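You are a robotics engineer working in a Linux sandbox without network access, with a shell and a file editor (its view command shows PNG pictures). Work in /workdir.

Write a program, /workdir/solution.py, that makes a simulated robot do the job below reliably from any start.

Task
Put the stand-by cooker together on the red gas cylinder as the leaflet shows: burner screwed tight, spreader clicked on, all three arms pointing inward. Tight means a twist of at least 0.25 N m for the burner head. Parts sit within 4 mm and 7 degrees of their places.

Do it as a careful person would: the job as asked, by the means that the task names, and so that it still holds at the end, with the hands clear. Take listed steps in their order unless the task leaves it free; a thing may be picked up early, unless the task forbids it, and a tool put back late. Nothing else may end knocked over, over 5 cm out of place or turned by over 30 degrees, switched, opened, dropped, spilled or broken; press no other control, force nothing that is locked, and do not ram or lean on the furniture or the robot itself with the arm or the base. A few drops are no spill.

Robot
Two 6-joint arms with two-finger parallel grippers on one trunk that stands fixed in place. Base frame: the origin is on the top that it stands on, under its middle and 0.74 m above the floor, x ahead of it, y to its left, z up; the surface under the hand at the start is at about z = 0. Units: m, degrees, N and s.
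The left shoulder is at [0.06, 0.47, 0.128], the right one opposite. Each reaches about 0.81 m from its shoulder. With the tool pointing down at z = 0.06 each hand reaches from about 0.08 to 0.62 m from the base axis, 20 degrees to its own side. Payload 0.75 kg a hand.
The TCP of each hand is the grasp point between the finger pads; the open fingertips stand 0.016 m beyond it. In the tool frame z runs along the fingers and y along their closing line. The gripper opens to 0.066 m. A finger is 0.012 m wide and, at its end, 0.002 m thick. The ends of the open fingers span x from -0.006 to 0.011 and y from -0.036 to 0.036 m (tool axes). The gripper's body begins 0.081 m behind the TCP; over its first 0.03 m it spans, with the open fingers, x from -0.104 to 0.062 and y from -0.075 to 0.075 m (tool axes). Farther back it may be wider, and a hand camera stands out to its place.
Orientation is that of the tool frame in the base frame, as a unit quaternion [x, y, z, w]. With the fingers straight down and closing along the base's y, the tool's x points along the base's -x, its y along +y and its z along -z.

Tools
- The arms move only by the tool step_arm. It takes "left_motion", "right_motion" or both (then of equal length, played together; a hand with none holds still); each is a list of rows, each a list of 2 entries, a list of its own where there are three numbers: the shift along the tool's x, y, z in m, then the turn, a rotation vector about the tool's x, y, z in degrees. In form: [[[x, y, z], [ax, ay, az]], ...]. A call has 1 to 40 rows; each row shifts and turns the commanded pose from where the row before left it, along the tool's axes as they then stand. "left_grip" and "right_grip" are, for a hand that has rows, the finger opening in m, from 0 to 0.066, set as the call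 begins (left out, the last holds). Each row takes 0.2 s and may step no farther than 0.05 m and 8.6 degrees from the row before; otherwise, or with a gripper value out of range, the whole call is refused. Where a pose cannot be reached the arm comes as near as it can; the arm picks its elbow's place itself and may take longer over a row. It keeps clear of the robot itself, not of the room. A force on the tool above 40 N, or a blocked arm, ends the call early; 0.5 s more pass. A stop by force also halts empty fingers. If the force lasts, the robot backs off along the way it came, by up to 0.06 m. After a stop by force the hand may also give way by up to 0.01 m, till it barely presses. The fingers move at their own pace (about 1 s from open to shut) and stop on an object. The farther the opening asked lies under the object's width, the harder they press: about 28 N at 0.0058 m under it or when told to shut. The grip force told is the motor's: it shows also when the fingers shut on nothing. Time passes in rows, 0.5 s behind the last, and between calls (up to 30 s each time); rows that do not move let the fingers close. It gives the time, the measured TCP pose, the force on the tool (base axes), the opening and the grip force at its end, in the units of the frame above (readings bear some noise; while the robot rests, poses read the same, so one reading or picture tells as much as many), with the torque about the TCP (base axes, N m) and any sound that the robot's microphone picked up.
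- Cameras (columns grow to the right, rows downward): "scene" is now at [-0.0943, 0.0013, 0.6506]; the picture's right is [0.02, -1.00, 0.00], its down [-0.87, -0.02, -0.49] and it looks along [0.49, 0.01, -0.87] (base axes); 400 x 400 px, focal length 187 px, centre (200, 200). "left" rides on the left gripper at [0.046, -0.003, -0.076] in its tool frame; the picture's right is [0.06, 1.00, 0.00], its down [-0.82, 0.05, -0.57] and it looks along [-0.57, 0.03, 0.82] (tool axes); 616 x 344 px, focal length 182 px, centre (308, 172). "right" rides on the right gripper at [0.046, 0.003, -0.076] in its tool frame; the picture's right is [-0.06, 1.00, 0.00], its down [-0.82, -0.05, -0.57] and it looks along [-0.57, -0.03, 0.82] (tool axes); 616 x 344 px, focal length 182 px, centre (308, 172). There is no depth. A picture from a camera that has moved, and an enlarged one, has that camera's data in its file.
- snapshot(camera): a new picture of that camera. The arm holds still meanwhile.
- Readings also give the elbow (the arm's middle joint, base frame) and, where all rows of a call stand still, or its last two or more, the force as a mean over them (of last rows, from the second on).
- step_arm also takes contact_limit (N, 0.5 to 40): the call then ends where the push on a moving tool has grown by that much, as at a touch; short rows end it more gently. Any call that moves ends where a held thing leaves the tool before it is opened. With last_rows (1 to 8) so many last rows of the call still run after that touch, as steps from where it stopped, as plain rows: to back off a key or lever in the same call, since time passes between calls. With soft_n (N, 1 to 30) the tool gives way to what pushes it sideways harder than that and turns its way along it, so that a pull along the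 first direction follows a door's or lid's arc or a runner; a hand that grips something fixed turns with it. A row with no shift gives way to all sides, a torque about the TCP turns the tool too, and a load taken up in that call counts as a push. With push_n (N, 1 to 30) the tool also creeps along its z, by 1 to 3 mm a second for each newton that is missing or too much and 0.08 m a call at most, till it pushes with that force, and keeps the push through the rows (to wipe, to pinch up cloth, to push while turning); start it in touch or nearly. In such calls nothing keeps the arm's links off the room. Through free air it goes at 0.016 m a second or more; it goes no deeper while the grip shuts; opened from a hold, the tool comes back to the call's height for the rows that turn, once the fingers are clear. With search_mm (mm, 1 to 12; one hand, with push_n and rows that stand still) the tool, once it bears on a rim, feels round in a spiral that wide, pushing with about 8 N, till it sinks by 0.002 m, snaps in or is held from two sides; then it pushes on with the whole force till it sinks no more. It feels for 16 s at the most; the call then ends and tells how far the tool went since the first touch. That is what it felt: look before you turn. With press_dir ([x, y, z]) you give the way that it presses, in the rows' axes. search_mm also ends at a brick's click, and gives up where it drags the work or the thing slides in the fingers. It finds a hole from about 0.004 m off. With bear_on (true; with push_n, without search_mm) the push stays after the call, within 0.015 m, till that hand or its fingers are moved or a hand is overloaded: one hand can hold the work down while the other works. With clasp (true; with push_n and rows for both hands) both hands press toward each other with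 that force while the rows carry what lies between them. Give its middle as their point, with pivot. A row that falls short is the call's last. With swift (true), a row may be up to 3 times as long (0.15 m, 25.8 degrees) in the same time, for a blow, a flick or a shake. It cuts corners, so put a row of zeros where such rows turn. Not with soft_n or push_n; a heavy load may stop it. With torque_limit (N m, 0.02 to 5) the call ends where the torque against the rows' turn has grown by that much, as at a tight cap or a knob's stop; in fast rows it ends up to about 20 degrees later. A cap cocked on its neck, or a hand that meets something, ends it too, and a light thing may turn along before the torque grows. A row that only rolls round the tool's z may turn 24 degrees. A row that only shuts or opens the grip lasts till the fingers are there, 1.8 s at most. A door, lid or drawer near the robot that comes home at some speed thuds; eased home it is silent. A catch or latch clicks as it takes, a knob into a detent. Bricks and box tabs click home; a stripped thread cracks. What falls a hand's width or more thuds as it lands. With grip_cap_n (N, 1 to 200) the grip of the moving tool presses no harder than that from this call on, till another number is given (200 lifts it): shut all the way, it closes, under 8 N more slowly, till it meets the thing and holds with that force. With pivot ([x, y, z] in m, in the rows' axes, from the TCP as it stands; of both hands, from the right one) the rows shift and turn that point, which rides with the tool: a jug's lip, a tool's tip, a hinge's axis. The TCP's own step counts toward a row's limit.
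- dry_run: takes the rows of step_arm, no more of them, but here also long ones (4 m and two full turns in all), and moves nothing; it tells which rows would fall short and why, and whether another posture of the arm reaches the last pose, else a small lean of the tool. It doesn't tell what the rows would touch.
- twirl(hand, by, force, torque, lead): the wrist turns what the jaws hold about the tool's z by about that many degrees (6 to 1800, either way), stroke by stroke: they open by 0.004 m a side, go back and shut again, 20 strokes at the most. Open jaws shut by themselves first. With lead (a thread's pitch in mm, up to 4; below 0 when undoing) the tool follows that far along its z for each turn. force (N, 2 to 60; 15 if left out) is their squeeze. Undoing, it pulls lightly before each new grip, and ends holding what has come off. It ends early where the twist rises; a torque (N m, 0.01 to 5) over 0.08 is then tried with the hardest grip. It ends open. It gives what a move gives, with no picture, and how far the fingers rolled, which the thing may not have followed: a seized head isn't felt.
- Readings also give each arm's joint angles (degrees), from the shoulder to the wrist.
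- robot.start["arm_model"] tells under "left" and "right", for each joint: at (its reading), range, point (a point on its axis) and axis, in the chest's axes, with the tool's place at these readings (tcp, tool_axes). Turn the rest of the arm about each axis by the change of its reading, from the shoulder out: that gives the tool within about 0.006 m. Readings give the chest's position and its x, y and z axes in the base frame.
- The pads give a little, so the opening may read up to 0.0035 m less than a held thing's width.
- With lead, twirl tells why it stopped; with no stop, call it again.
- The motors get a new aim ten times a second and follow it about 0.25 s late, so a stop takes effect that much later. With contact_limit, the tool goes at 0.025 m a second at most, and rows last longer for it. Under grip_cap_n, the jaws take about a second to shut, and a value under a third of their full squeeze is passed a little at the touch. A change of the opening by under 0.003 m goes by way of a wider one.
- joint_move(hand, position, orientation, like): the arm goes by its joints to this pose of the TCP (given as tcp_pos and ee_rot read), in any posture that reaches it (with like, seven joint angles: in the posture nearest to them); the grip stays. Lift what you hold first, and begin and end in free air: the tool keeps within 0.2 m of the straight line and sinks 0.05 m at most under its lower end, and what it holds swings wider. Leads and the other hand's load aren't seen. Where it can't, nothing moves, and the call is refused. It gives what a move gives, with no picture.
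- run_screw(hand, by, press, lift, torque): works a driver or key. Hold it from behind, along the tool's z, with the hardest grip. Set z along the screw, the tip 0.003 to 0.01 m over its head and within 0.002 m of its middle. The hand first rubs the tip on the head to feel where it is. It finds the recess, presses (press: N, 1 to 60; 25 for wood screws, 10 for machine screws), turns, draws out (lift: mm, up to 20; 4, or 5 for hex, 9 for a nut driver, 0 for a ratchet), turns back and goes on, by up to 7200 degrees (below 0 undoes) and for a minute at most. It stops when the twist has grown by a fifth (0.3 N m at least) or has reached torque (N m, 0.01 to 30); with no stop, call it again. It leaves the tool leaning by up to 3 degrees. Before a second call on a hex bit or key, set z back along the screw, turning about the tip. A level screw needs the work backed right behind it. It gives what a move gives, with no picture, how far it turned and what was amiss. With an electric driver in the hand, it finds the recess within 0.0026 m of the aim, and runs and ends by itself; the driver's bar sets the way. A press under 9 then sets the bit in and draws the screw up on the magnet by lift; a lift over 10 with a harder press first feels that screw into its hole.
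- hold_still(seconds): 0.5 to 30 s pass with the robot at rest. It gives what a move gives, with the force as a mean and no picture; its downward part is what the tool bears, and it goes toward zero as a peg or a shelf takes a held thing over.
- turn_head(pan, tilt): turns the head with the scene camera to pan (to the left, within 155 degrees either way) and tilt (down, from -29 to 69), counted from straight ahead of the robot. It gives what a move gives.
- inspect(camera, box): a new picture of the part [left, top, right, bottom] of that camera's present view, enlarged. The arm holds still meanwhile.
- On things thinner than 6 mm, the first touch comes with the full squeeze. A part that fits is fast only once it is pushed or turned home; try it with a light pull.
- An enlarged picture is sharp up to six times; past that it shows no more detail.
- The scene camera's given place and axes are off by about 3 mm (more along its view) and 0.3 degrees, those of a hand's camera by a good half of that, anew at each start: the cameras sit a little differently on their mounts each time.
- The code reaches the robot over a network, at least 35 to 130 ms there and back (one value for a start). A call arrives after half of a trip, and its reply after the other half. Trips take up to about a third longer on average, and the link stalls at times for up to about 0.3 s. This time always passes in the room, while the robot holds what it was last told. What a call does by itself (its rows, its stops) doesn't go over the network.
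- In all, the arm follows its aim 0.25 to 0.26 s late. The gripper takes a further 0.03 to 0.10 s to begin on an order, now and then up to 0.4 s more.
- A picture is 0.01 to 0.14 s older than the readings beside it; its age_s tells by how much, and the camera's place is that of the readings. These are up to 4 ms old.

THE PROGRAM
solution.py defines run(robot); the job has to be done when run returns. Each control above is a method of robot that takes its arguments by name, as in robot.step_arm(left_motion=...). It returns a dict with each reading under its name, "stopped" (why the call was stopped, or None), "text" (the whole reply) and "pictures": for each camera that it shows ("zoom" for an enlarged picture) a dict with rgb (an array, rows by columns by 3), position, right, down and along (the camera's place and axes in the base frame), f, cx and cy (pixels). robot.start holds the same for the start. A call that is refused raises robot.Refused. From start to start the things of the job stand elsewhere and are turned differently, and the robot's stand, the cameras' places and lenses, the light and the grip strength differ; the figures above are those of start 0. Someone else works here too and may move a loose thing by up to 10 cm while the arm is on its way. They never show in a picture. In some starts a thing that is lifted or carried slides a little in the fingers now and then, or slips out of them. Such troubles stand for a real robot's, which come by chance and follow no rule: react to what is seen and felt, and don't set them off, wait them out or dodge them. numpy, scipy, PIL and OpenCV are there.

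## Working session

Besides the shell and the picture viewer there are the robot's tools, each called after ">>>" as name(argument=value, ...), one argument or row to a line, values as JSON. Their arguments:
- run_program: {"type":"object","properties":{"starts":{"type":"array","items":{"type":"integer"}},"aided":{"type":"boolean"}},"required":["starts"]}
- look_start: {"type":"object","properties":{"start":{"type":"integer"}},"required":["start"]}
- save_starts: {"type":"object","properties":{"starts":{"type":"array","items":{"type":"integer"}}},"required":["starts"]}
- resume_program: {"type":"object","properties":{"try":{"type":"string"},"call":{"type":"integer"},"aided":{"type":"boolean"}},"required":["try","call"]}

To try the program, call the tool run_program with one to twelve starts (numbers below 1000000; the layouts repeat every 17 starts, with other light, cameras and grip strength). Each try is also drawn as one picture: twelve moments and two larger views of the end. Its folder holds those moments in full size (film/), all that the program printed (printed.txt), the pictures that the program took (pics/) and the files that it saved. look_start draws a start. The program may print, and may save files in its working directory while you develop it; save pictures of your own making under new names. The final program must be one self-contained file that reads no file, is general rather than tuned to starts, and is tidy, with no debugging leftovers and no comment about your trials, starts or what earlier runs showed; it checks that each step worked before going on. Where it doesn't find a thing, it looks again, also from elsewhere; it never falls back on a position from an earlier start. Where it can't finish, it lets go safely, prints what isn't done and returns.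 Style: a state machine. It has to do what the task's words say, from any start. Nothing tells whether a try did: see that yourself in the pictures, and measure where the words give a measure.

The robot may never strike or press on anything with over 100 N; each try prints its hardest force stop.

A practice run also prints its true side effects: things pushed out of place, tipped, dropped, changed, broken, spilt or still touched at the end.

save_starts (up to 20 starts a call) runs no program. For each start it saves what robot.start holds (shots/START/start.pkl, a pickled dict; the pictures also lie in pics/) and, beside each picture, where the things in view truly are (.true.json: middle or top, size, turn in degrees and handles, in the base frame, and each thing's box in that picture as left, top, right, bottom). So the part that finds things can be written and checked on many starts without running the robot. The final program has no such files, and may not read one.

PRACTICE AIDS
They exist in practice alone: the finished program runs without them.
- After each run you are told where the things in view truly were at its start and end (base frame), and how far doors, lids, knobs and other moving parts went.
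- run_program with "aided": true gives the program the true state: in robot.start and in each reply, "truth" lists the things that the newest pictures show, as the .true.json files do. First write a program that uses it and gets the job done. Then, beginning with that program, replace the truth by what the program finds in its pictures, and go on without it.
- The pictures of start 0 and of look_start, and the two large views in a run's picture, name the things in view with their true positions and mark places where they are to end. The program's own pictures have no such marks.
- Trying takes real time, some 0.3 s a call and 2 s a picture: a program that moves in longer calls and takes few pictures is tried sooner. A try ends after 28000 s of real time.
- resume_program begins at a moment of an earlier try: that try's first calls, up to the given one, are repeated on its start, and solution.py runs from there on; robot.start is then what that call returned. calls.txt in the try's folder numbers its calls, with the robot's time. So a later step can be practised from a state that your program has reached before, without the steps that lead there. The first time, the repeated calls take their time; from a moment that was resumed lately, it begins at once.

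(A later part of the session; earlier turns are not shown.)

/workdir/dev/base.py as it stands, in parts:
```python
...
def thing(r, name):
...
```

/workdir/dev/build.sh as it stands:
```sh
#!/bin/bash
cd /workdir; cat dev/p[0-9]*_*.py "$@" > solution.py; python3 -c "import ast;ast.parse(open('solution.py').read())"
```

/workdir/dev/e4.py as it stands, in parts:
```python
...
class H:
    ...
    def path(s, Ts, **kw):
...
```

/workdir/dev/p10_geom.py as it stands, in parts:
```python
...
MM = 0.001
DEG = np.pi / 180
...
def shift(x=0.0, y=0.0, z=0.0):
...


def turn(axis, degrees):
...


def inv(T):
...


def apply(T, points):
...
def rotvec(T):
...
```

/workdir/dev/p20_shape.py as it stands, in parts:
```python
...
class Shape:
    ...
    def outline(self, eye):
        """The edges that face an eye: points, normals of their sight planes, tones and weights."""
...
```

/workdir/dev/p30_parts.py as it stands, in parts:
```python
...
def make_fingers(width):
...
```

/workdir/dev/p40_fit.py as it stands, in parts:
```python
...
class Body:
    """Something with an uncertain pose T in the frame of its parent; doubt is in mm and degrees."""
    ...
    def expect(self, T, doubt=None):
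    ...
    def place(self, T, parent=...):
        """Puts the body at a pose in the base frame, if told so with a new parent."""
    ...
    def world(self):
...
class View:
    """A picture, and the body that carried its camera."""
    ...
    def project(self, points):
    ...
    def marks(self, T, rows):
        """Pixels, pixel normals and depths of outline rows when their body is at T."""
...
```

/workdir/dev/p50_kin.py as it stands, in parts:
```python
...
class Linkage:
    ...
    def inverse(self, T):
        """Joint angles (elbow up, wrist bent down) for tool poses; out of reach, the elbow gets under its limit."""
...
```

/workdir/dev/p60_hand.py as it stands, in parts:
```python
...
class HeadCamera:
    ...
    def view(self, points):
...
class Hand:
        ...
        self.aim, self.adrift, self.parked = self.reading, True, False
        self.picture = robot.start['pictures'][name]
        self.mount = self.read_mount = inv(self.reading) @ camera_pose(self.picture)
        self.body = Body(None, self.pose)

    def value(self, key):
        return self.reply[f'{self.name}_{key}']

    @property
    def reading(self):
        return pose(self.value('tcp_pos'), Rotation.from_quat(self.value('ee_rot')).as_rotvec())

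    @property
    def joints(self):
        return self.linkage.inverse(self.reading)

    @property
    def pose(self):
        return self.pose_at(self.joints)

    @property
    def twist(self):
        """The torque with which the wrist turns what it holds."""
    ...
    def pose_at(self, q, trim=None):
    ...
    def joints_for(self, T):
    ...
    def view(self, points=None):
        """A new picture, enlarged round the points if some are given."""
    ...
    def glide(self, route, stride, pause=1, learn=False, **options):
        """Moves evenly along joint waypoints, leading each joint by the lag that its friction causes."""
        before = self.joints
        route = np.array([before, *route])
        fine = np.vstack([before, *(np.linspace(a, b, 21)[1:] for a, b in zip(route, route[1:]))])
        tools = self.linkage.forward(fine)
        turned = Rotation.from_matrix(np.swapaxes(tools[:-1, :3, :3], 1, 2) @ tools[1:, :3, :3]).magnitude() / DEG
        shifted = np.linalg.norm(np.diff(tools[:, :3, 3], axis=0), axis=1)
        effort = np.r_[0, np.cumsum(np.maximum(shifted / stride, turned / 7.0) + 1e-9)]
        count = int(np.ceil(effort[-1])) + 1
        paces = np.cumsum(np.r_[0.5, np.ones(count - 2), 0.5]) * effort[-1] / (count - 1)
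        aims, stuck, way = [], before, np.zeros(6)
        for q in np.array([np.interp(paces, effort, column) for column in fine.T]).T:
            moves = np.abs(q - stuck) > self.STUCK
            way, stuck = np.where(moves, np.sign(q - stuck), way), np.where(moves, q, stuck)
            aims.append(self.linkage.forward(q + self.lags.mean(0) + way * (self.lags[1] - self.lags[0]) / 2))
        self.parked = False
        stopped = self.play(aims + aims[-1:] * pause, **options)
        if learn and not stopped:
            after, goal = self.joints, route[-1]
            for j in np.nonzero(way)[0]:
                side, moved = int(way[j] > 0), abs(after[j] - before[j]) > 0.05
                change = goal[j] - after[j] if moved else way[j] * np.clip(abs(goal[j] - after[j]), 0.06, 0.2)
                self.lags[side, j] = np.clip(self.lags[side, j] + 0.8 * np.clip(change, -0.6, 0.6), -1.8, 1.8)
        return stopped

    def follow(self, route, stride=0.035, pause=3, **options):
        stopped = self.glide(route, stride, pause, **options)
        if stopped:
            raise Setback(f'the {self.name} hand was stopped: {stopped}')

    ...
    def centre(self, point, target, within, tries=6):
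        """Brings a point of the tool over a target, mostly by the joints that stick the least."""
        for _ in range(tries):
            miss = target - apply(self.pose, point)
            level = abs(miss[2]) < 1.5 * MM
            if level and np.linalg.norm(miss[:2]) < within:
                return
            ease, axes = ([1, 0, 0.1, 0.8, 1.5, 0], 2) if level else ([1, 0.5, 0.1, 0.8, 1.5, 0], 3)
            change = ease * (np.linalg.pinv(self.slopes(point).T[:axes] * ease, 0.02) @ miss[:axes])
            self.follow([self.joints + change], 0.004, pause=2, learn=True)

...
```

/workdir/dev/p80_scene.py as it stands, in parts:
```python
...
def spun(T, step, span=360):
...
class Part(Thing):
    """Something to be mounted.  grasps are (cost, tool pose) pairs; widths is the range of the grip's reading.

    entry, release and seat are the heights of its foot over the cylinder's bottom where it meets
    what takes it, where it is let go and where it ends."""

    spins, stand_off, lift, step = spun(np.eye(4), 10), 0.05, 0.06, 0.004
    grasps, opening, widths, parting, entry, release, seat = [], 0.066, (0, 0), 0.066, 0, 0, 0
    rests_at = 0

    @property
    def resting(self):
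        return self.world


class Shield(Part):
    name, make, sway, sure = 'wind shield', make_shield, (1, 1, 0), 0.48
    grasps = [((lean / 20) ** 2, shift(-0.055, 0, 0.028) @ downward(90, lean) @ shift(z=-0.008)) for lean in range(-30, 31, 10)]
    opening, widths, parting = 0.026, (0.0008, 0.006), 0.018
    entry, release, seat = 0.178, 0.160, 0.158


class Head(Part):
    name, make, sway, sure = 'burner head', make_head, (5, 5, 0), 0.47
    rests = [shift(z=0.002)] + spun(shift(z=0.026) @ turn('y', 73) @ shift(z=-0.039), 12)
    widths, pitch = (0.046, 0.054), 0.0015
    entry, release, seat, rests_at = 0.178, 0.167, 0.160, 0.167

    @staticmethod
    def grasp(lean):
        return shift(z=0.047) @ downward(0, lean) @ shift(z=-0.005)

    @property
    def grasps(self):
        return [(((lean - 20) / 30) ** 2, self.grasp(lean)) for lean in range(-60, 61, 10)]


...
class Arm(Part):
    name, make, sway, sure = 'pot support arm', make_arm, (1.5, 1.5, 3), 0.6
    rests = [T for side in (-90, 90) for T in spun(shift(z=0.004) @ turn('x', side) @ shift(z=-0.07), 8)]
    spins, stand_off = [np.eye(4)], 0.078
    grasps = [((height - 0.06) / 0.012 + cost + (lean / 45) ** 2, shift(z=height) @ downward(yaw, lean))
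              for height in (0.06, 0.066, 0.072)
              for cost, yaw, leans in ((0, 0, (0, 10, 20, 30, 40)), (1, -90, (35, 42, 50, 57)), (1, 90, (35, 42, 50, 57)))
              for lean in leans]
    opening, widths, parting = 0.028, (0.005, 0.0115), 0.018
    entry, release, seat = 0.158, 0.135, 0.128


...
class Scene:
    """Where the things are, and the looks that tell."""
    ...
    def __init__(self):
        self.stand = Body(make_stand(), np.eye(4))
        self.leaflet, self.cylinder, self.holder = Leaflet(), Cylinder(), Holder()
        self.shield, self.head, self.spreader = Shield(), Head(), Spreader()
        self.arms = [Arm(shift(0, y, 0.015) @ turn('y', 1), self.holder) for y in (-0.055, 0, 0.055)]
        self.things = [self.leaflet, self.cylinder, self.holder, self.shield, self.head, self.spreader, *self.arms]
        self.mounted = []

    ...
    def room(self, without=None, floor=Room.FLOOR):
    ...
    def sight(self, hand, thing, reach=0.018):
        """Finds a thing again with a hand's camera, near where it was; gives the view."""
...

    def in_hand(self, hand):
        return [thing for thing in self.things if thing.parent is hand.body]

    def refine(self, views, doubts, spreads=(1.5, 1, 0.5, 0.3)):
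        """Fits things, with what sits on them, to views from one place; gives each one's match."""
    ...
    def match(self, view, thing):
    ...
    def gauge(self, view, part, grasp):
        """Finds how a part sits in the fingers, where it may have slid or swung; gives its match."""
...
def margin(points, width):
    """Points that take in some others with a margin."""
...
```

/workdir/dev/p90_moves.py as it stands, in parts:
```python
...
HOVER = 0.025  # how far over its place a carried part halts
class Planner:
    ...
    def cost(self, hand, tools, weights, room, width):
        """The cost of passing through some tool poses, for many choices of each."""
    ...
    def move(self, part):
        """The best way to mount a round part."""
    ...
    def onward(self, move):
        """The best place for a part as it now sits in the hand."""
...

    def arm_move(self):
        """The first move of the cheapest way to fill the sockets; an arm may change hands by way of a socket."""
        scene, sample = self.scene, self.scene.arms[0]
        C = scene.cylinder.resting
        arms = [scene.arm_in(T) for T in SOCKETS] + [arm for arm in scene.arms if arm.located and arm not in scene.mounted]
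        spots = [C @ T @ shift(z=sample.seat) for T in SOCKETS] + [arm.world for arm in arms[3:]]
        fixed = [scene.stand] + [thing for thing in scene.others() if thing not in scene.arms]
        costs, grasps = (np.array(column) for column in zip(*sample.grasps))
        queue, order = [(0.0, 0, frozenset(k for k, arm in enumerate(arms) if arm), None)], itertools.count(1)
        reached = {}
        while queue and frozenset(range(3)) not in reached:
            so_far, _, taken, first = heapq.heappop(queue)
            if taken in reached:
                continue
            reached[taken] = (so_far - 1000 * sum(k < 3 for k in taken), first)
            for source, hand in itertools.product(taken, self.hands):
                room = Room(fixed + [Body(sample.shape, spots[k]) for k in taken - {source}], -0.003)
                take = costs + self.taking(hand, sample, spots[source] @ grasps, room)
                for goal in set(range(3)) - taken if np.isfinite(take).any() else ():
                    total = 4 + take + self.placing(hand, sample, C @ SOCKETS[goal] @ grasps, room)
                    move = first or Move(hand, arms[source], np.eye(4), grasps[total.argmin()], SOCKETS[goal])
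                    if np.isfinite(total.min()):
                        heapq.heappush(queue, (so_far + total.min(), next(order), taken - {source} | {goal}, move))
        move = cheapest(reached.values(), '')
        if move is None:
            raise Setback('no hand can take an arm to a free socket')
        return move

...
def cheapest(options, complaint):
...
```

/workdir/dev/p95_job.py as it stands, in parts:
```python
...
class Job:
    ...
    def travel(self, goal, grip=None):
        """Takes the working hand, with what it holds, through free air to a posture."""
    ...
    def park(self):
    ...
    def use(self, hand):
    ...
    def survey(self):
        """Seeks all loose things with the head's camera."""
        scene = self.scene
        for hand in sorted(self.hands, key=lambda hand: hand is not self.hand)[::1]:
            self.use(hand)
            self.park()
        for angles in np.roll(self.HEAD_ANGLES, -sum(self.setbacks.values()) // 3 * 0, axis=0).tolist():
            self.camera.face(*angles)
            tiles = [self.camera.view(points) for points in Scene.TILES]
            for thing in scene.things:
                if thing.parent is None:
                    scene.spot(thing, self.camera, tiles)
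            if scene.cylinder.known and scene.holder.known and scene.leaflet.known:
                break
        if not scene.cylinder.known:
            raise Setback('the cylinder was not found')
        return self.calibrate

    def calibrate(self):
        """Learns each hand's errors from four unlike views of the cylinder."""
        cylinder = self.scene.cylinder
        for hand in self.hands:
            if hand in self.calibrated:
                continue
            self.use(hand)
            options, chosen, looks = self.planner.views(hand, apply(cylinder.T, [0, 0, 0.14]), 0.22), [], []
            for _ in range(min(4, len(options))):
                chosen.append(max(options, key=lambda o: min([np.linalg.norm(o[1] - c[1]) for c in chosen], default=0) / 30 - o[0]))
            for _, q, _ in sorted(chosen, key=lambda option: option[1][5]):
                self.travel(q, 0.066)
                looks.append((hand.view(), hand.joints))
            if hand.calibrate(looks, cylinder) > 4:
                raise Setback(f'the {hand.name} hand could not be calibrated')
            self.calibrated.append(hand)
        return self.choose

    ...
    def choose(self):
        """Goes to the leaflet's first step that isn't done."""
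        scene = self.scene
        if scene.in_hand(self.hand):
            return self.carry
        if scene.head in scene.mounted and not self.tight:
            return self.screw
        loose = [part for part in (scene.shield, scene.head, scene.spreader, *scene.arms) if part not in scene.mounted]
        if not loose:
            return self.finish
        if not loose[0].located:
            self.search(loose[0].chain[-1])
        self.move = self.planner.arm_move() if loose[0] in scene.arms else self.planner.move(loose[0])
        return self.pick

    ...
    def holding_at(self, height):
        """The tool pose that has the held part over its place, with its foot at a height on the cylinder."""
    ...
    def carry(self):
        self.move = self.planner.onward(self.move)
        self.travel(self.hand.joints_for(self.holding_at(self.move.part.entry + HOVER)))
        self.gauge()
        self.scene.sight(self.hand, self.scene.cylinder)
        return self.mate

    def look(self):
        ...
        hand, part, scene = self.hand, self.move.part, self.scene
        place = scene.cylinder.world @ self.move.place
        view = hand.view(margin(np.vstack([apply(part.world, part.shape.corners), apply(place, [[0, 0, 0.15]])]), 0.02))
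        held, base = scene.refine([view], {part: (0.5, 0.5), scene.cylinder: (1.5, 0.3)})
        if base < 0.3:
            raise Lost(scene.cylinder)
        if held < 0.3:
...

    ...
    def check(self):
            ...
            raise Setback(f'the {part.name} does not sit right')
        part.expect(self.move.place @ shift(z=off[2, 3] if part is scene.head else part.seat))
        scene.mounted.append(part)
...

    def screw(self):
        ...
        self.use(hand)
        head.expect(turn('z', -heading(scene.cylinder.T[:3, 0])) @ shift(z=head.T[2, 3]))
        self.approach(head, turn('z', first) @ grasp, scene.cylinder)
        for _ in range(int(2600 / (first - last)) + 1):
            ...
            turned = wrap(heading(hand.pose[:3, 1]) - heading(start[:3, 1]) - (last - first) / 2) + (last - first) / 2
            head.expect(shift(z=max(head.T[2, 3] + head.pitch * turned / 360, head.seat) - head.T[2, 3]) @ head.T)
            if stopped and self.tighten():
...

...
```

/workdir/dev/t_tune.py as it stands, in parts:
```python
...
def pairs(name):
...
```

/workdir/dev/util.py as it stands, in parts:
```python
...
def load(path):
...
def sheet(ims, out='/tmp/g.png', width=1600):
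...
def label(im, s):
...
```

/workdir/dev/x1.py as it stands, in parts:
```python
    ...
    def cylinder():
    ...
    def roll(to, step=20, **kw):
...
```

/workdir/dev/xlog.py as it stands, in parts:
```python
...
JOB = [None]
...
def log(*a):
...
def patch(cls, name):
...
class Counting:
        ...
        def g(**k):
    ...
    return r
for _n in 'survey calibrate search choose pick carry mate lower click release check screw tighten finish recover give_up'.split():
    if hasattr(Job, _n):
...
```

```bash
cd /workdir; sed -n '/== calibrate/,$p' runs/022_start15/log.txt | cut -c1-200 | head -130; cat > dev/vs.py <<'EOF'
import sys,glob
sys.path.insert(0,'/workdir/dev')
from util import *
run=sorted(glob.glob(f'/workdir/runs/{sys.argv[1]}*'))[0]
ims=[]
w=int(sys.argv[2])
for a in sys.argv[3:]:
    lo,_,hi=a.partition('-')
    for k in range(int(lo),int(hi or lo)+1):
        for f in glob.glob(f'{run}/v{k:03d}_*.jpg'):
            im=np.array(Image.open(f)); ims.append(label(cv2.resize(im,(w,int(w*im.shape[0]/im.shape[1])),interpolation=cv2.INTER_AREA),f.split('/')[-1][:-4]))
sheet(ims,'/tmp/g.png',1620)
EOF
```

```text
== calibrate #13 t=9 real=65
      #14 r step23 {'right_grip': 0.066} t=56 p=[282.4 -16.  224.1] F=[-4.3 -5.5 -1.1] tw=0.00 w=65.9  
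      #16 r step9 {'right_grip': 0.066} t=58 p=[230.4  -2.6 252.8] F=[ 0.4  1.6 -2.5] tw=-0.02 w=65.9  
      #18 r step8 {'right_grip': 0.066} t=60 p=[200.4 -30.3 227.2] F=[2.5 6.7 1.7] tw=0.02 w=65.9  
      #20 r step9 {'right_grip': 0.066} t=63 p=[173.5  20.1 249.2] F=[-0.4 -8.3 -3.4] tw=-0.02 w=65.9  
   orient 0.7 [-2.2 -5.7 -2.2 -0.1 -0.7 -4.9] v001
   orient 0.74 [ 1.1  1.4  0.6  0.1 -0.  -0.2] v002
   orient 0.76 [ 2.1  0.8  1.   0.1 -0.1  0.2] v003
   orient 0.72 [ 0.1  1.4 -0.4  0.5  0.2 -0.1] v004
  calibrated right 1.1 [-0.5 -0.   0.   0.9  0.2 -5.5  0.4 -0.3 -1.   1.4  3.8 -0.1] mount [ 2.   0.4 -2.  -0.1  0.   0.1]
      #22 r step21  t=79 p=[ 198.6 -452.9  329.2] F=[2.6 1.2 3. ] tw=-0.04 w=65.9  
      #23 l step37 {'left_grip': 0.066} t=87 p=[233.9  67.4 273. ] F=[-4.1  8.7 -5.7] tw=-0.00 w=66.2  
      #25 l step22 {'left_grip': 0.066} t=92 p=[230.7  79.4 275.4] F=[ 1.6 -3.6 -0.9] tw=-0.04 w=66.2  
      #27 l step12 {'left_grip': 0.066} t=96 p=[199.4 179.7 233.9] F=[ 2.  -4.2  2.7] tw=-0.07 w=66.2  
      #29 l step17 {'left_grip': 0.066} t=100 p=[185.6  73.  267.2] F=[-1.3  8.4 -4.9] tw=-0.04 w=66.2  
   orient 0.6 [-2.  -7.2 -5.6 -2.5 -1.4  0.2] v005
   orient 0.58 [ 2.8 -1.8 -0.3 -0.4 -0.5  0.1] v006
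   orient 0.67 [ 3.6 -0.5 -2.9 -0.2 -0.8  0.3] v007
   orient 0.71 [ 1.2 -0.1 -1.   0.4 -0.5 -0. ] v008
  calibrated left 2.0 [-1.1 -0.5 -0.1  2.7  0.3 -0.6  0.6 -0.4 -1.5  2.7  6.9  0.1] mount [-3.4 -0.1  0.2  0.  -0.1  0. ]
== choose #30 t=100 real=118
== pick #30 t=100 real=118 left wind shield grasp[ -55.    -0.    36.  -127.3  127.3    0. ] place[   0.    0.    0.   -0.   -0. -150.]
      #31 l step39 {'left_grip': 0.026} t=122 p=[ 56.8 243.9  84.3] F=[ 0.3 -6.   1.1] tw=-0.04 w=26.2  
     sweep 1x1083 0.4s [(0.75, [105.0, 268.0, 2.0]), (0.62, [106.0, 269.0, 2.0]), (0.49, [103.0, 270.0, -5.0])]
  sight wind shield [105.3 268.    1.9   0.6   1.8  -0. ] moved [ 2.2 -0.4  1.9] v009
      #33 l step5  t=124 p=[ 60.9 243.3  83.2] F=[ 0.7  4.4 -1.9] tw=0.02 w=26.2  
      #34 l step7 {'contact_limit': 12} t=127 p=[ 57.8 242.   55.6] F=[-0.6 -1.   4.8] tw=0.03 w=26.2  
  refine ['wind shi 0.66 [ 0.6 -0.6 -0.2 -0.6 -0.8  0. ]'] v010
    match wind shield 0.66
      #36 l step7 {'contact_limit': 12} t=129 p=[ 59.8 244.   33.6] F=[ 0.  -1.   3.5] tw=0.03 w=26.2  
  refine ['wind shi 0.69 [ 0.7  0.2 -0.1  0.1 -0.7  0. ]'] v011
    match wind shield 0.69
      #38 l step5  t=131 p=[ 59.5 240.9  37.5] F=[-1.  -4.5 -1.4] tw=-0.05 w=26.2  
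  refine ['wind shi 0.68 [-0.   0.3 -0.2  0.1 -0.4  0. ]'] v012
    match wind shield 0.68
      #40 l step1 {'left_grip': 0} t=133 p=[ 59.  241.   38.1] F=[-0.2 -6.   0.6] tw=-0.05 w=2.7  
      #41 l step10  t=135 p=[ 59.5 244.1  95. ] F=[ 0.4 -0.1 -4.7] tw=0.03 w=2.6  
     sweep 25x441 1.5s [(0.67, [63.0, 238.0, 92.0]), (0.63, [62.0, 238.0, 93.0]), (0.57, [61.0, 243.0, 94.0])]
  gauge 0.63 [ 0.5 -0.   0.8 -0.   0.1  0. ] -> [ 7.  -0.3  2.5  0.5 -1.8  0.1] v013
== carry #42 t=135 real=138
      #43 l step32  t=144 p=[273.7 103.8 229.9] F=[-4.9  7.1 -4.6] tw=0.01 w=2.6  
     sweep 25x441 1.5s [(0.69, [270.0, 109.0, 229.0]), (0.65, [268.0, 110.0, 229.0]), (0.53, [271.0, 106.0, 226.0])]
  gauge 0.61 [ 7.  -0.3  2.5  0.5 -1.8  0.1] -> [ 7.4  0.   1.7  0.7 -1.7  0.2] v014
     sweep 1x1083 0.6s [(0.44, [237.0, 70.0, 0.0]), (0.41, [240.0, 70.0, -9.0]), (0.21, [230.0, 67.0, -4.0])]
  sight cylinder [236.8  69.7   0.1   0.1   0.2  -1.6] moved [ 7.5 -5.3  0.1] v015
== mate #45 t=144 real=149 left wind shield grasp[ -55.    -0.    36.  -127.3  127.3    0. ] place[   0.    0.    0.   -0.   -0. -140.]
      #46 l step7  t=149 p=[281.8  96.4 213.9] F=[-2.   1.   6.9] tw=-0.18 w=2.8  
  refine ['wind shi 0.41 [ 0.1 -1.4  1.3  0.4 -1.2 -0. ]', 'cylinder 0.21 [ 0.1 -1.6  0.4  0.1 -0.   0. ]'] v016
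!! mate Lost('the cylinder is not where it was')
== recover #47 t=149 real=152
      #48 l step9  t=152 p=[281.2  95.8 246.9] F=[-3.6  7.8 -5.4] tw=-0.02 w=2.6  
== survey #48 t=152 real=154
      #49 l step17  t=156 p=[199.5 458.2 334.8] F=[ 2.8 -0.5  3.7] tw=0.02 w=2.6  
     sweep 11x3754 0.8s [(0.75, [449.0, 103.0, -0.0]), (0.6, [134.0, 95.0, -0.0]), (0.57, [137.0, 203.0, -0.0])]
  spot leaflet True [448.7 103.3  -0.    0.1   3.6  -0.7]
     sweep 24x13677 4.7s [(0.59, [230.0, 75.0, 0.0]), (0.36, [230.0, 75.0, -0.0]), (0.26, [211.0, 71.0, -0.0])]
     sweep 24x13677 5.6s [(0.61, [230.0, 75.0, 0.0]), (0.38, [231.0, 75.0, 0.0]), (0.37, [230.0, 75.0, 0.0])]
     sweep 24x441 1.6s [(0.74, [229.0, 75.0, -0.0]), (0.43, [230.0, 75.0, 0.0]), (0.4, [230.0, 75.0, 0.0])]
  spot cylinder True [229.3  75.   -0.    0.2  -0.   -0.4]
     sweep 60x13241 8.5s [(0.27, [417.0, 147.0, 0.0]), (0.24, [428.0, 97.0, 0.0]), (0.2, [443.0, 105.0, 0.0])]
     sweep 60x13241 10.4s [(0.74, [181.0, -131.0, 0.0]), (0.51, [237.0, -130.0, 0.0]), (0.5, [125.0, -132.0, 0.0])]
     sweep 60x441 2.5s [(0.74, [181.0, -131.0, 0.0]), (0.74, [181.0, -131.0, 0.0]), (0.46, [175.0, -130.0, -0.0])]
  spot arm holder True [ 180.6 -131.4    0.     0.2   -0.5   91.2]
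     sweep 31x19285 3.5s [(0.7, [376.0, 178.0, 2.0]), (0.58, [428.0, 199.0, 14.0]), (0.49, [431.0, 180.0, 10.0])]
     sweep 31x19285 3.6s [(0.72, [376.0, 178.0, 2.0]), (0.57, [432.0, 195.0, 9.0]), (0.49, [430.0, 211.0, 9.0])]
     sweep 31x441 1.0s [(0.63, [376.0, 178.0, 2.0]), (0.41, [409.0, 222.0, 4.0]), (0.34, [373.0, 181.0, 2.0])]
  spot burner head True [376.3 178.3   2.    0.3   0.3  -0. ]
     sweep 1x34388 1.6s [(0.89, [284.0, 255.0, 4.0]), (0.88, [283.0, 255.0, 4.0]), (0.79, [282.0, 254.0, 4.0])]
     sweep 1x34388 1.4s [(0.27, [147.0, -253.0, 4.0]), (0.25, [198.0, -253.0, 4.0]), (0.25, [148.0, -304.0, 4.0])]
     sweep 1x441 0.5s [(0.92, [282.0, 255.0, 4.0]), (0.81, [283.0, 255.0, 4.0]), (0.65, [282.0, 255.0, 4.0])]
  spot flame spreader True [281.5 254.9   4.    0.5   2.5   0. ]
== calibrate #57 t=156 real=233
== choose #57 t=156 real=233
== search #57 t=156 real=233
      #58 l step16  t=207 p=[355.4 131.  220.3] F=[-6.7  7.1 -5.4] tw=0.01 w=2.6  
!! search Traceback (most recent call last):
  File "solution.py", line 1762, in _
    try: return old(job, *a)
                ~~~^^^^^^^^^
  File "solution.py", line 1475, in search
    if self.scene.spot(thing, hand, [hand.view()]):
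       ~~~~~~~~~~~~~~~^^^^^^^^^^^^^^^^^^^^^^^^^^^^
  File "solution.py", line 1733, in new
    def new(self, *a, **k): return f(old, self, *a, **k)
                                   ~^^^^^^^^^^^^^^^^^^^^
  File "solution.py", line 1767, in _
    r = old(sc, thing, camera, views); log('  spot', thing.name, r, v6(thing.world)); return r
  File "solution.py", line 1170, in spot
    shape, others, doubt = self.whole(thing), [camera.body, *self.others(thing)], ((4, 4, 0), thing.sway)
                                                                                              ^^^^^^^^^^
AttributeError: 'Body' object has no attribute 'sway'

!! choose Traceback (most recent call last):
  File "solution.py", line 1762, in _
    try: return old(job, *a)
                ~~~^^^^^^^^^
  File "solution.py", line 1492, in choose
    self.search(loose[0].chain[-1])
    ~~~~~~~~~~~^^^^^^^^^^^^^^^^^^^^
  File "solution.py", line 1733, in new
    def new(self, *a, **k): return f(old, self, *a, **k)
                                   ~^^^^^^^^^^^^^^^^^^^^
  File "solution.py", line 1762, in _
    try: return old(job, *a)
                ~~~^^^^^^^^^
  File "solution.py", line 1475, in search
    if self.scene.spot(thing, hand, [hand.view()]):
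       ~~~~~~~~~~~~~~~^^^^^^^^^^^^^^^^^^^^^^^^^^^^
  File "solution.py", line 1733, in new
    def new(self, *a, **k): return f(old, self, *a, **k)
                                   ~^^^^^^^^^^^^^^^^^^^^
  File "solution.py", line 1767, in _
    r = old(sc, thing, camera, views); log('  spot', thing.name, r, v6(thing.world)); return r
  File "solution.py", line 1170, in spot
    shape, others, doubt = self.whole(thing), [camera.body, *self.others(thing)], ((4, 4, 0), thing.sway)
                                                                                              ^^^^^^^^^^
AttributeError: 'Body' object has no attribute 'sway'

Traceback (most recent call last):
  File "solution.py", line 1801, in run
    try: job.run()
         ~~~~~~~^^
  File "solution.py", line 1385, in run
    state = state()
  File "solution.py", line 1733, in new
    def new(self, *a, **k): return f(old, self, *a, **k)
                                   ~^^^^^^^^^^^^^^^^^^^^
  File "solution.py", line 1762, in _
    try: return old(job, *a)
                ~~~^^^^^^^^^
```

```bash
cd /workdir; python3 dev/vs.py 022 530 9 12-16
```

```text
(no output)
```

View /tmp/g.png

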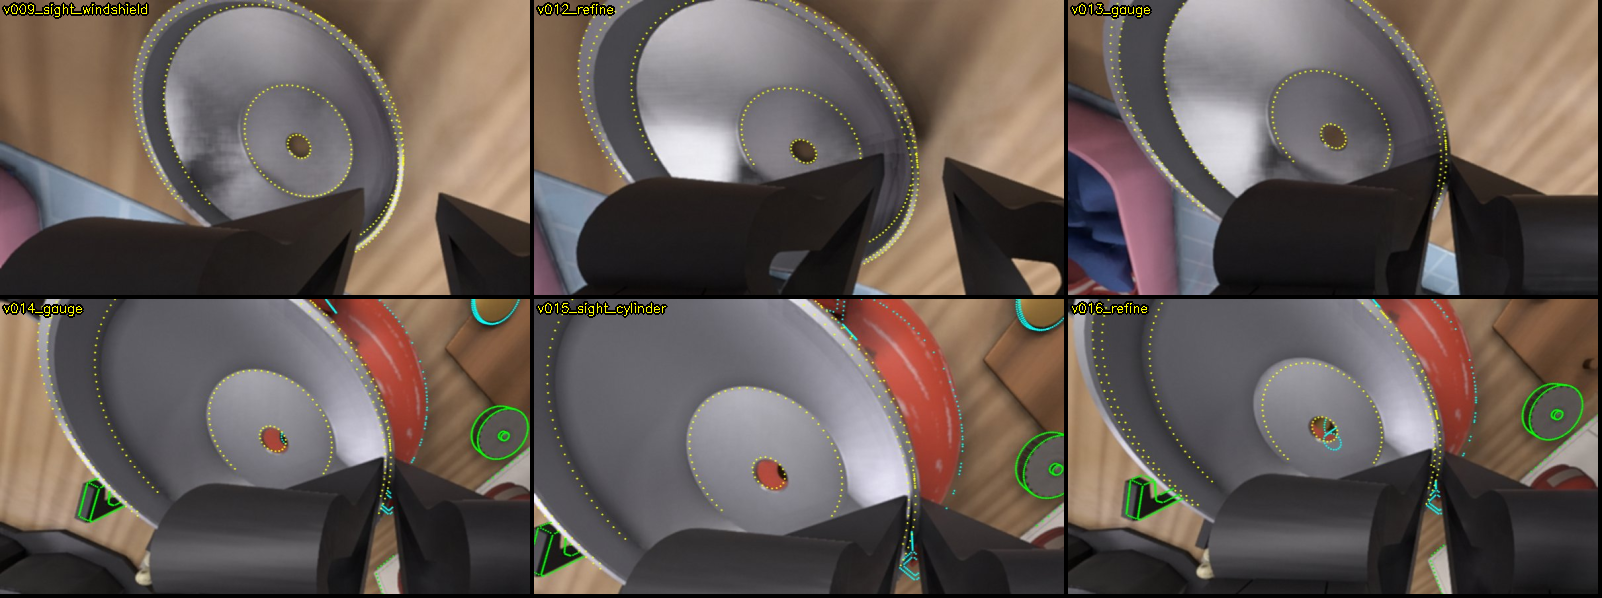

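```bash
cd /workdir/dev; cat > snap.py <<'EOF'
from all import *
import glob as _gl
def loadsnap(run,k):
    d=pickle.load(open(_gl.glob(f'/workdir/runs/{run}*/v{k:03d}.pkl')[0],'rb'))
    hb=Body(make_fingers(d['width']),d['carrier']); sc=Scene()
    v=View(dict(rgb=cv2.imdecode(d['rgb'],1),f=d['f'],cx=d['c'][0],cy=d['c'][1]),hb,d['mount'])
    for t,(W,loc,par) in zip(sc.things,d['things']):
        t.place(W,hb if par=='hand' else None if par is None else sc.things[par]); t.known=loc and par is None
    return sc,v,d
def crop(v,point,half,out=400,bodies=(),others=()):
    c=v.project(np.array([point]))[0]; r=half*v.f/apply(inv(v.camera),point)[2]; k=out/(2*r)
    M=np.array([[k,0,out/2-k*(c[0]-.5)-.5],[0,k,out/2-k*(c[1]-.5)-.5]]); im=cv2.warpAffine(v.rgb,M,(out,out),flags=cv2.INTER_CUBIC)
    im=np.clip((im/255.)**.75*255,0,255).astype(np.uint8)
    for i,b in enumerate(bodies):
        for p in v.marks(b.world,v.outline(b,[*bodies,*others,v.carrier]))[0]:
            q=(p-c)*k+out/2-.5
            if np.abs(q).max()<1e4: cv2.circle(im,(int(q[0]*16),int(q[1]*16)),18,[(0,255,0),(0,255,255),(255,0,255),(255,255,0)][i%4],-1,cv2.LINE_AA,4)
    return im
def v6(T): return np.r_[T[:3,3]/MM,rotvec(T)/DEG].round(1)
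EOF
python3 - <<'EOF'
import sys; sys.path.insert(0,'/workdir/dev')
from snap import *
ims=[]
for k in (15,16):
    sc,v,d=loadsnap('022',k); ims+= [crop(v,sc.shield.world[:3,3],0.015,bodies=b) for b in ((),(sc.shield,sc.cylinder))]
for k in (2,6):
    im=np.array(Image.open(_gl.glob(f'/workdir/runs/022*/v{k:03d}_*jpg')[0])) if 0 else np.array(Image.open(__import__('glob').glob(f'/workdir/runs/022*/v{k:03d}_*jpg')[0]))
    ims.append(im)
sheet(ims,'/tmp/g.png',1620)
EOF
```

```text
(no output)
```

View /tmp/g.png

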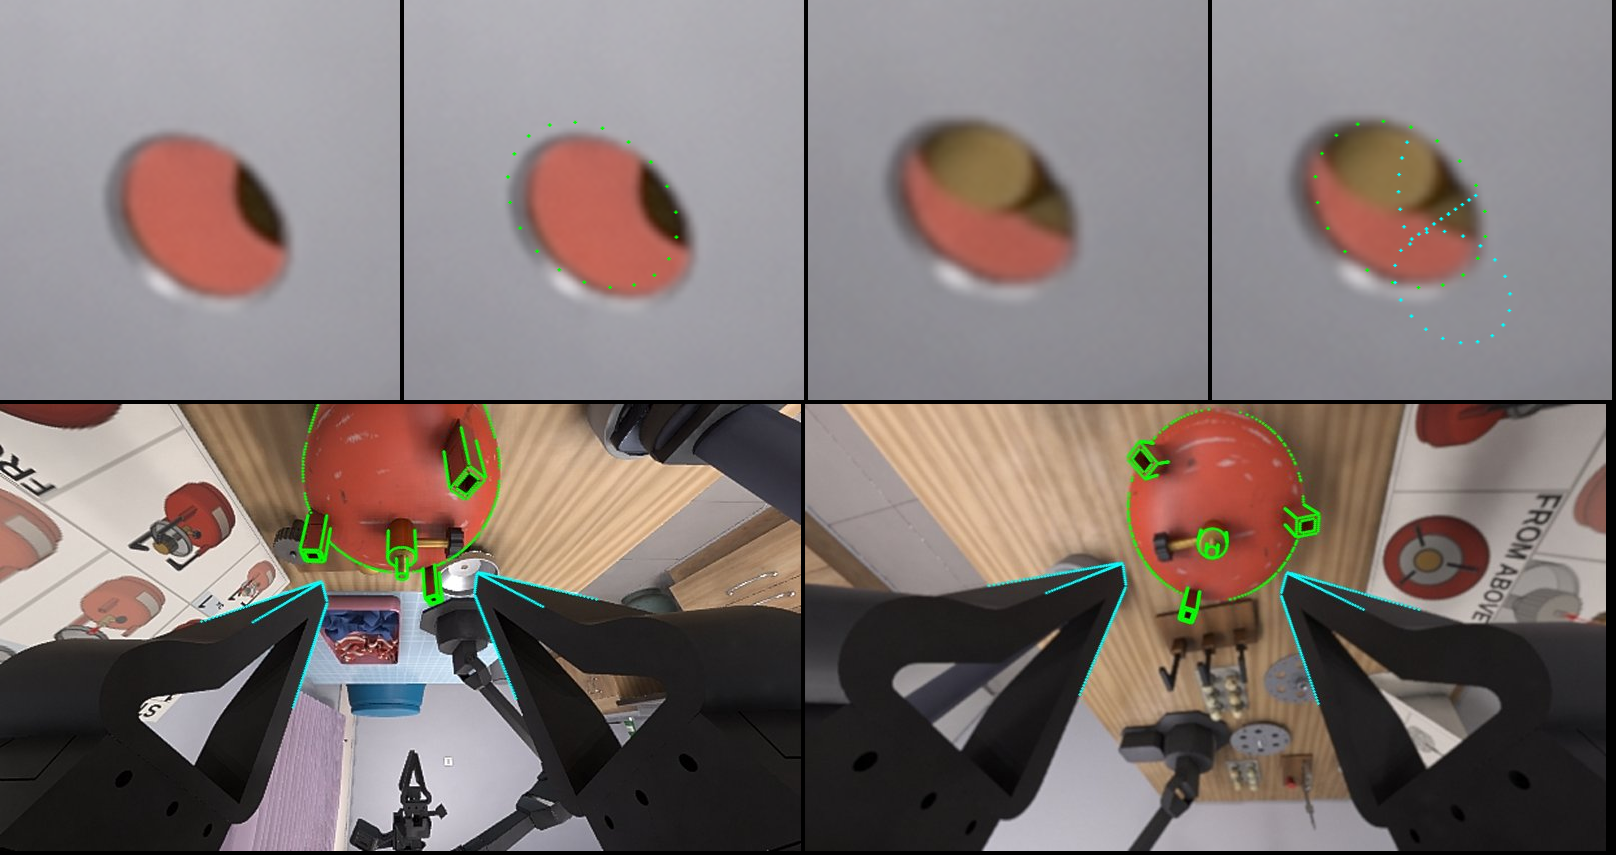

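```bash
cd /workdir/dev; cat > ed.py <<'EOF'
def ed(f,*pairs):
    s=open('/workdir/dev/'+f).read()
    for a,b in zip(pairs[::2],pairs[1::2]):
        assert s.count(a)==1,(s.count(a),a)
        s=s.replace(a,b)
    open('/workdir/dev/'+f,'w').write(s)
def cut(f,a,b,new):
    s=open('/workdir/dev/'+f).read(); assert s.count(a)==1,(s.count(a),a)
    i=s.index(a); j=s.index(b,i+len(a)) if b else len(s)
    open('/workdir/dev/'+f,'w').write(s[:i]+new+s[j:])
EOF
python3 - <<'EOF'
from ed import *
ed('p80_scene.py',
"    spins, stand_off, lift, step = spun(np.eye(4), 10), 0.05, 0.06, 0.004\n",
"    spins, stand_off, lift, step = spun(np.eye(4), 10), 0.05, 0.06, 0.004\n    aside, play = 0.0, (0.3, 0.5)\n",
"    opening, widths, parting = 0.026, (0.0008, 0.006), 0.018\n",
"    opening, widths, parting = 0.026, (0.0008, 0.006), 0.018\n    aside, play = 0.09, ((1, 1, 0.3), 0.5)\n",
"    widths, pitch = (0.046, 0.054), 0.0015\n","    widths, pitch, play = (0.046, 0.054), 0.0015, ((0.3, 0.3, 1.5), 0.5)\n",
"    spins, stand_off = [np.eye(4)], 0.078\n","    spins, stand_off, play = [np.eye(4)], 0.078, (0.4, 1)\n",
"Arm(shift(0, y, 0.015) @ turn('y', 1), self.holder) for y in (-0.055, 0, 0.055)]","Arm(parent=self.holder).expect(shift(0, y, 0.015) @ turn('y', 1), Arm.play) for y in (-0.055, 0, 0.055)]",
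"""    def in_hand(self, hand):
        return [thing for thing in self.things if thing.parent is hand.body]
""","""    @property
    def held(self):
        return [thing for thing in self.things if thing.parent not in (None, *self.things)]

    def in_hand(self, hand):
        return [thing for thing in self.held if thing.parent is hand.body]
""")
ed('p90_moves.py',
"""    def arm_move(self):""",'''    def lookout(self, move):
        """A posture near its place from which the held part leaves the cylinder in sight."""
        hand, part = move[:2]
        C, over = self.scene.cylinder.resting, shift(z=part.entry + HOVER) @ inv(part.T)
        last = hand.joints_for(C @ move.place @ over)
        if not part.aside:
            return last
        tools = C @ np.array(part.spins) @ shift(part.aside) @ over
        q = hand.joints_for(tools)
        costs = self.cost(hand, [tools], [0.3], self.scene.room(), part.parting) + np.abs(q - last) @ [3, 3, 3, 1, 1, 0.3] / 50
        return cheapest(zip(costs, q), 'the cylinder cannot be seen past the part')

    def arm_move(self):''')
ed('p95_job.py',
"        if scene.in_hand(self.hand):\n            return self.carry","        if scene.held:\n            return self.carry",
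"""        self.move = self.planner.onward(self.move)
        self.travel(self.hand.joints_for(self.holding_at(self.move.part.entry + HOVER)))
        self.gauge()
        self.scene.sight(self.hand, self.scene.cylinder)
        return self.mate""","""        self.use(self.move.hand)
        self.move = self.planner.onward(self.move)
        self.travel(self.planner.lookout(self.move))
        self.scene.sight(self.hand, self.scene.cylinder)
        self.travel(self.hand.joints_for(self.holding_at(self.move.part.entry + HOVER)))
        self.gauge()
        return self.mate""",
"""        view = hand.view(margin(np.vstack([apply(part.world, part.shape.corners), apply(place, [[0, 0, 0.15]])]), 0.02))
        held, base = scene.refine([view], {part: (0.5, 0.5), scene.cylinder: (1.5, 0.3)})
        if base < 0.3:""","""        views = [hand.view(margin(apply(part.world, part.shape.corners), 0.04)), hand.view(margin(apply(place, [[0, 0, part.entry]]), 0.03))]
        held, base = scene.refine(views, {part: (0.5, 0.5), scene.cylinder: (1.0, 0.2)})
        if base < 0.25:""",
"part.expect(self.move.place @ shift(z=off[2, 3] if part is scene.head else part.seat))","part.expect(self.move.place @ shift(z=off[2, 3] if part is scene.head else part.seat), part.play)",
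"shift(z=head.T[2, 3]))\n","shift(z=head.T[2, 3]), head.play)\n",
"- head.T[2, 3]) @ head.T)","- head.T[2, 3]) @ head.prior, head.play)" if 0 else "- head.T[2, 3]) @ head.T, head.play)",
"        for hand in sorted(self.hands, key=lambda hand: hand is not self.hand)[::1]:\n            self.use(hand)\n            self.park()\n        for angles in np.roll(self.HEAD_ANGLES, -sum(self.setbacks.values()) // 3 * 0, axis=0).tolist():",
"        for hand in self.hands:\n            self.use(hand)\n            self.park()\n        for angles in self.HEAD_ANGLES:")
ed('p60_hand.py',
"""    def follow(self, route, stride=0.035, pause=3, **options):
        stopped = self.glide(route, stride, pause, **options)""","""    def follow(self, route, stride=0.035, pause=3, **options):
        stopped = self.glide(route, stride, pause, learn=True, **options)""",
"0.004, pause=2, learn=True)","0.004, pause=2)",
"0.8 * np.clip(change, -0.6, 0.6), -1.8, 1.8)","0.8 * np.clip(change, -1.2, 1.2), -2.2, 2.2)")
ed('xlog.py',"for _n in 'survey","""@patch(Hand, 'glide')
def _(old, h, route, *a, **k):
    q0 = h.joints; r = old(h, route, *a, **k)
    f = lambda v: ' '.join(f'{x:.2f}' for x in v)
    last = route[-2] if len(route) > 1 else q0
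    log(f"        J {h.name[0]} {int(bool(r))} {int(bool(JOB[0].scene.in_hand(h)))} q {f(h.joints)} went {f(route[-1] - last)} lag {f(h.linkage.inverse(h.aim) - h.joints)} err {f(h.joints - route[-1])} mm {(h.pose - h.pose_at(route[-1]))[:3, 3] / MM}")
    return r
for _n in 'survey""")
EOF
./build.sh dev/xlog.py
```

```text
(no output)
```

>>> run_program(
  starts=[15],
  aided=true,
)

```text
start 15: the program ran to its end; ended at 1518 s after 423 calls; force stops 0; side effects: none; picture: runs/023_start15/film.png
truly, at the start (base frame, m): small gas cylinder middle [0.227, 0.068, 0.089], turned -91.0 degrees; wind shield middle [0.102, 0.261, 0.017], turned -86.0 degrees; pot support arm middle [0.122, -0.119, 0.073], turned -89.0 degrees; pot support arm middle [0.177, -0.118, 0.073], turned -89.0 degrees; pot support arm middle [0.232, -0.117, 0.073], turned -89.0 degrees; burner head middle [0.375, 0.171, 0.032], turned 52.0 degrees; flame spreader middle [0.277, 0.246, 0.014], turned 105.0 degrees; burner board middle [0.344, 0.231, 0.011], turned -87.0 degrees; arm holder middle [0.177, -0.122, 0.026], turned -89.0 degrees; stand-by cooker leaflet middle [0.537, 0.095, 0.133], turned -90.0 degrees; fresh quail egg middle [0.2, -0.255, 0.023], turned 139.0 degrees; fresh quail egg middle [0.15, -0.255, 0.023], turned 127.0 degrees; fresh quail egg middle [0.2, -0.305, 0.023], turned -177.0 degrees; upper egg tier middle [0.345, -0.295, 0.01], turned -90.0 degrees; fresh quail egg middle [0.15, -0.305, 0.023], turned 49.0 degrees; pulp egg holder middle [0.175, -0.305, 0.007], turned -90.0 degrees
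truly, at the end (base frame, m): small gas cylinder middle [0.227, 0.068, 0.089], turned -91.0 degrees; wind shield middle [0.227, 0.067, 0.175], turned -141.0 degrees; pot support arm middle [0.122, -0.119, 0.073], turned -89.0 degrees; pot support arm middle [0.177, -0.118, 0.073], turned -89.0 degrees; pot support arm middle [0.232, -0.117, 0.073], turned -89.0 degrees; burner head middle [0.227, 0.068, 0.199], turned 32.0 degrees; flame spreader middle [0.277, 0.246, 0.014], turned 105.0 degrees; fresh quail egg middle [0.2, -0.355, 0.023], turned -147.0 degrees; egg rack base middle [0.24, -0.51, 0.016], turned -90.0 degrees; fresh quail egg middle [0.15, -0.355, 0.023], turned 5.0 degrees; napkin middle [0.321, 0.456, 0.017], its own corners [[0.394, 0.546, 0.005], [0.231, 0.554, 0.005], [0.228, 0.359, 0.005], [0.42, 0.359, 0.031]], 43% lying open; fresh quail egg middle [0.2, -0.305, 0.023], turned -177.0 degrees; fresh quail egg middle [0.15, -0.305, 0.023], turned 49.0 degrees; pulp egg holder middle [0.175, -0.305, 0.007], turned -90.0 degrees; washing tray middle [0.323, 0.555, 0.02], turned -90.0 degrees; fresh quail egg middle [0.2, -0.255, 0.023], turned 139.0 degrees
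lower: the wind shield sticks on its way down
check: the burner head is not in its place
choose: the burner head was not found
choose: the burner head was not found
choose: the burner head was not found
choose: the burner head was not found
choose: the burner head was not found
choose: the burner head was not found
choose: the burner head was not found
choose: the burner head was not found
Not done: burner head on the stud, burner head screwed tight, flame spreader clicked on, arm 1 in its socket, arm 2 in its socket, arm 3 in its socket
```

```bash
cd /workdir; cat > dev/lg.sh <<'EOF'
#!/bin/bash
# lg.sh RUN FROMCALL TOCALL [grep -v pattern]
awk -v a=$2 -v b=$3 '{ if (match($0,/#[0-9]+/)) n=substr($0,RSTART+1,RLENGTH-1)+0; if (n>=a && n<=b) print }' /workdir/runs/$1*/log.txt | grep -Ev "${4:-^ +J |sweep|spot}" | sed -E 's/ +/ /g; s/\[ /[/g; s/ \]/]/g' | cut -c1-${W:-170}
EOF
chmod +x dev/lg.sh; grep -E "^(==|!!)" runs/023_start15/log.txt | cut -c1-70 | head -32; dev/lg.sh 023 42 75
```

```text
== survey #0 t=0 real=0
== calibrate #13 t=9 real=110
== choose #30 t=122 real=197
== pick #30 t=122 real=197 left wind shield grasp[ -55.    -0.    36. 
== carry #40 t=160 real=224
== mate #44 t=172 real=239 left wind shield grasp[ -55.    -0.    36. 
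== lower #58 t=187 real=257
!! lower Setback('the wind shield sticks on its way down')
== recover #67 t=193 real=266
== survey #68 t=196 real=269
== calibrate #78 t=201 real=387
== choose #78 t=201 real=387
== carry #78 t=201 real=387
== mate #82 t=267 real=404 left wind shield grasp[ -55.    -0.    36. 
== lower #120 t=309 real=451
== release #123 t=312 real=455
== check #125 t=316 real=458
== choose #127 t=316 real=461
== pick #127 t=316 real=462 left burner head grasp[ -0.   0.  52.   0.
== carry #138 t=340 real=483
== mate #142 t=348 real=497 left burner head grasp[ -0.   0.  52.   0.
== lower #155 t=362 real=515
== release #158 t=364 real=518
== check #160 t=368 real=520
!! check Setback('the burner head is not in its place')
== recover #162 t=368 real=526
== survey #164 t=373 real=528
== calibrate #176 t=382 real=633
== choose #176 t=382 real=633
== search #176 t=382 real=633
!! search Setback('the burner head was not found')
!! choose Setback('the burner head was not found')
 #43 l step10 t=172 p=[274.8 104.6 238.5] F=[-1.4 0.6 -3.3] tw=0.00 w=2.9 
 gauge 0.71 [5.3 1. 0.8 0.1 -0.5 -0.] -> [5.4 1.2 -0. 0.2 0. -0.] v014
== mate #44 t=172 real=239 left wind shield grasp[-55. -0. 36. -127.3 127.3 0.] place[0. 0. 0. -0. -0. -140.]
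 #45 l step7 t=176 p=[273.6 102.4 216.6] F=[4.5 -9.2 2.7] tw=0.02 w=2.9 
 refine ['wind shi 0.71 [-0. 0. -0. -0.1 0. -0.]', 'cylinder 0.51 [-0.2 -0.5 0.5 0.1 -0. 0.]'] v015
 LOOK [0.8 0.1 179.2] tilt [-0.8 0. 0.1]
 #48 l step4 t=178 p=[273.2 103.3 216.6] F=[-0.6 1.4 -2.1] tw=-0.01 w=2.9 
 #49 l step4 t=179 p=[273.2 103.3 216.8] F=[-1.6 1.8 -1.6] tw=-0.00 w=2.9 
 #50 l step4 t=181 p=[273.4 103.4 217.4] F=[-3.2 5.8 -4.5] tw=-0.03 w=2.9 
 #51 l step4 t=182 p=[273.5 103.3 217.6] F=[-2.3 2.7 -3.] tw=-0.01 w=2.9 
 #52 l step4 t=183 p=[273.5 103.3 217.7] F=[1.4 -1.9 -1.] tw=-0.04 w=2.9 
 #53 l step4 t=185 p=[273.5 103.4 217.7] F=[1.2 -1.9 -0.7] tw=-0.02 w=2.9 
 refine ['wind shi 0.70 [0. -0. -0. -0.1 0. -0.]', 'cylinder 0.48 [-0.2 0.1 0. -0. -0. 0.]'] v016
 LOOK [0.2 -0.1 180.3] tilt [-1. -0. 0.6]
 #56 l step7 t=187 p=[274.6 102.4 210.6] F=[-3. 5.3 -2.7] tw=-0.05 w=2.9 
 refine ['wind shi 0.69 [0.1 -0.3 0.4 -0.1 -0.3 0.]', 'cylinder 0.45 [0.2 -0.2 0.2 0.1 0. 0.]'] v017
 LOOK [0. 0. 173.4] tilt [-2.1 -0.2 0.6]
== lower #58 t=187 real=257
 #59 l step8 {'contact_limit': 10} t=189 p=[273.9 103.4 204.5] F=[-3. 7.5 -3.6] tw=0.01 w=2.9 stopped in row 4 (left hand): the force on the tool changed by as much as wa
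 refine ['wind shi 0.70 [-0.1 0. -0. -0. 0.1 -0.]', 'cylinder 0.61 [0.2 0.1 0.2 0. 0. 0.]'] v018
 LOOK [-0.1 -1.3 166.9] tilt [-2. 0.1 0.5]
 #62 l step6 {'contact_limit': 10} t=191 p=[273.9 103.6 204.7] F=[-4.6 8.5 -4.] tw=-0.02 w=2.9 stopped in row 3 (left hand): the force on the tool changed by as much as w
 refine ['wind shi 0.69 [-0. 0. -0.1 -0. 0.1 0.]', 'cylinder 0.60 [-0.2 0.1 0.1 -0. -0. 0.]'] v019
 LOOK [-0.5 -0.8 166.8] tilt [-1.4 0.2 0.3]
 #65 l step6 {'contact_limit': 10} t=193 p=[274.5 102.3 203.1] F=[4. -6.9 1.7] tw=-0.05 w=2.9 
 refine ['wind shi 0.68 [-0.1 -0.6 0.2 -0.1 -0.1 0.]', 'cylinder 0.57 [-0.3 0. 0. -0. -0. 0.]'] v020
 LOOK [-0.2 1.1 165.7] tilt [0.3 -0.4 -0.1]
!! lower Setback('the wind shield sticks on its way down')
== recover #67 t=193 real=266
 #68 l step9 t=196 p=[274.2 101.4 256.7] F=[-2.8 7.3 -5.9] tw=-0.03 w=2.9 
== survey #68 t=196 real=269
 #69 l join0 t=197 p=[274.8 100.5 253.1] F=[0.9 -0.9 2.3] tw=-0.00 w=2.9 
 #70 l step17 t=201 p=[199.3 459.1 334.6] F=[3.6 -0.7 2.2] tw=0.03 w=2.9 
```

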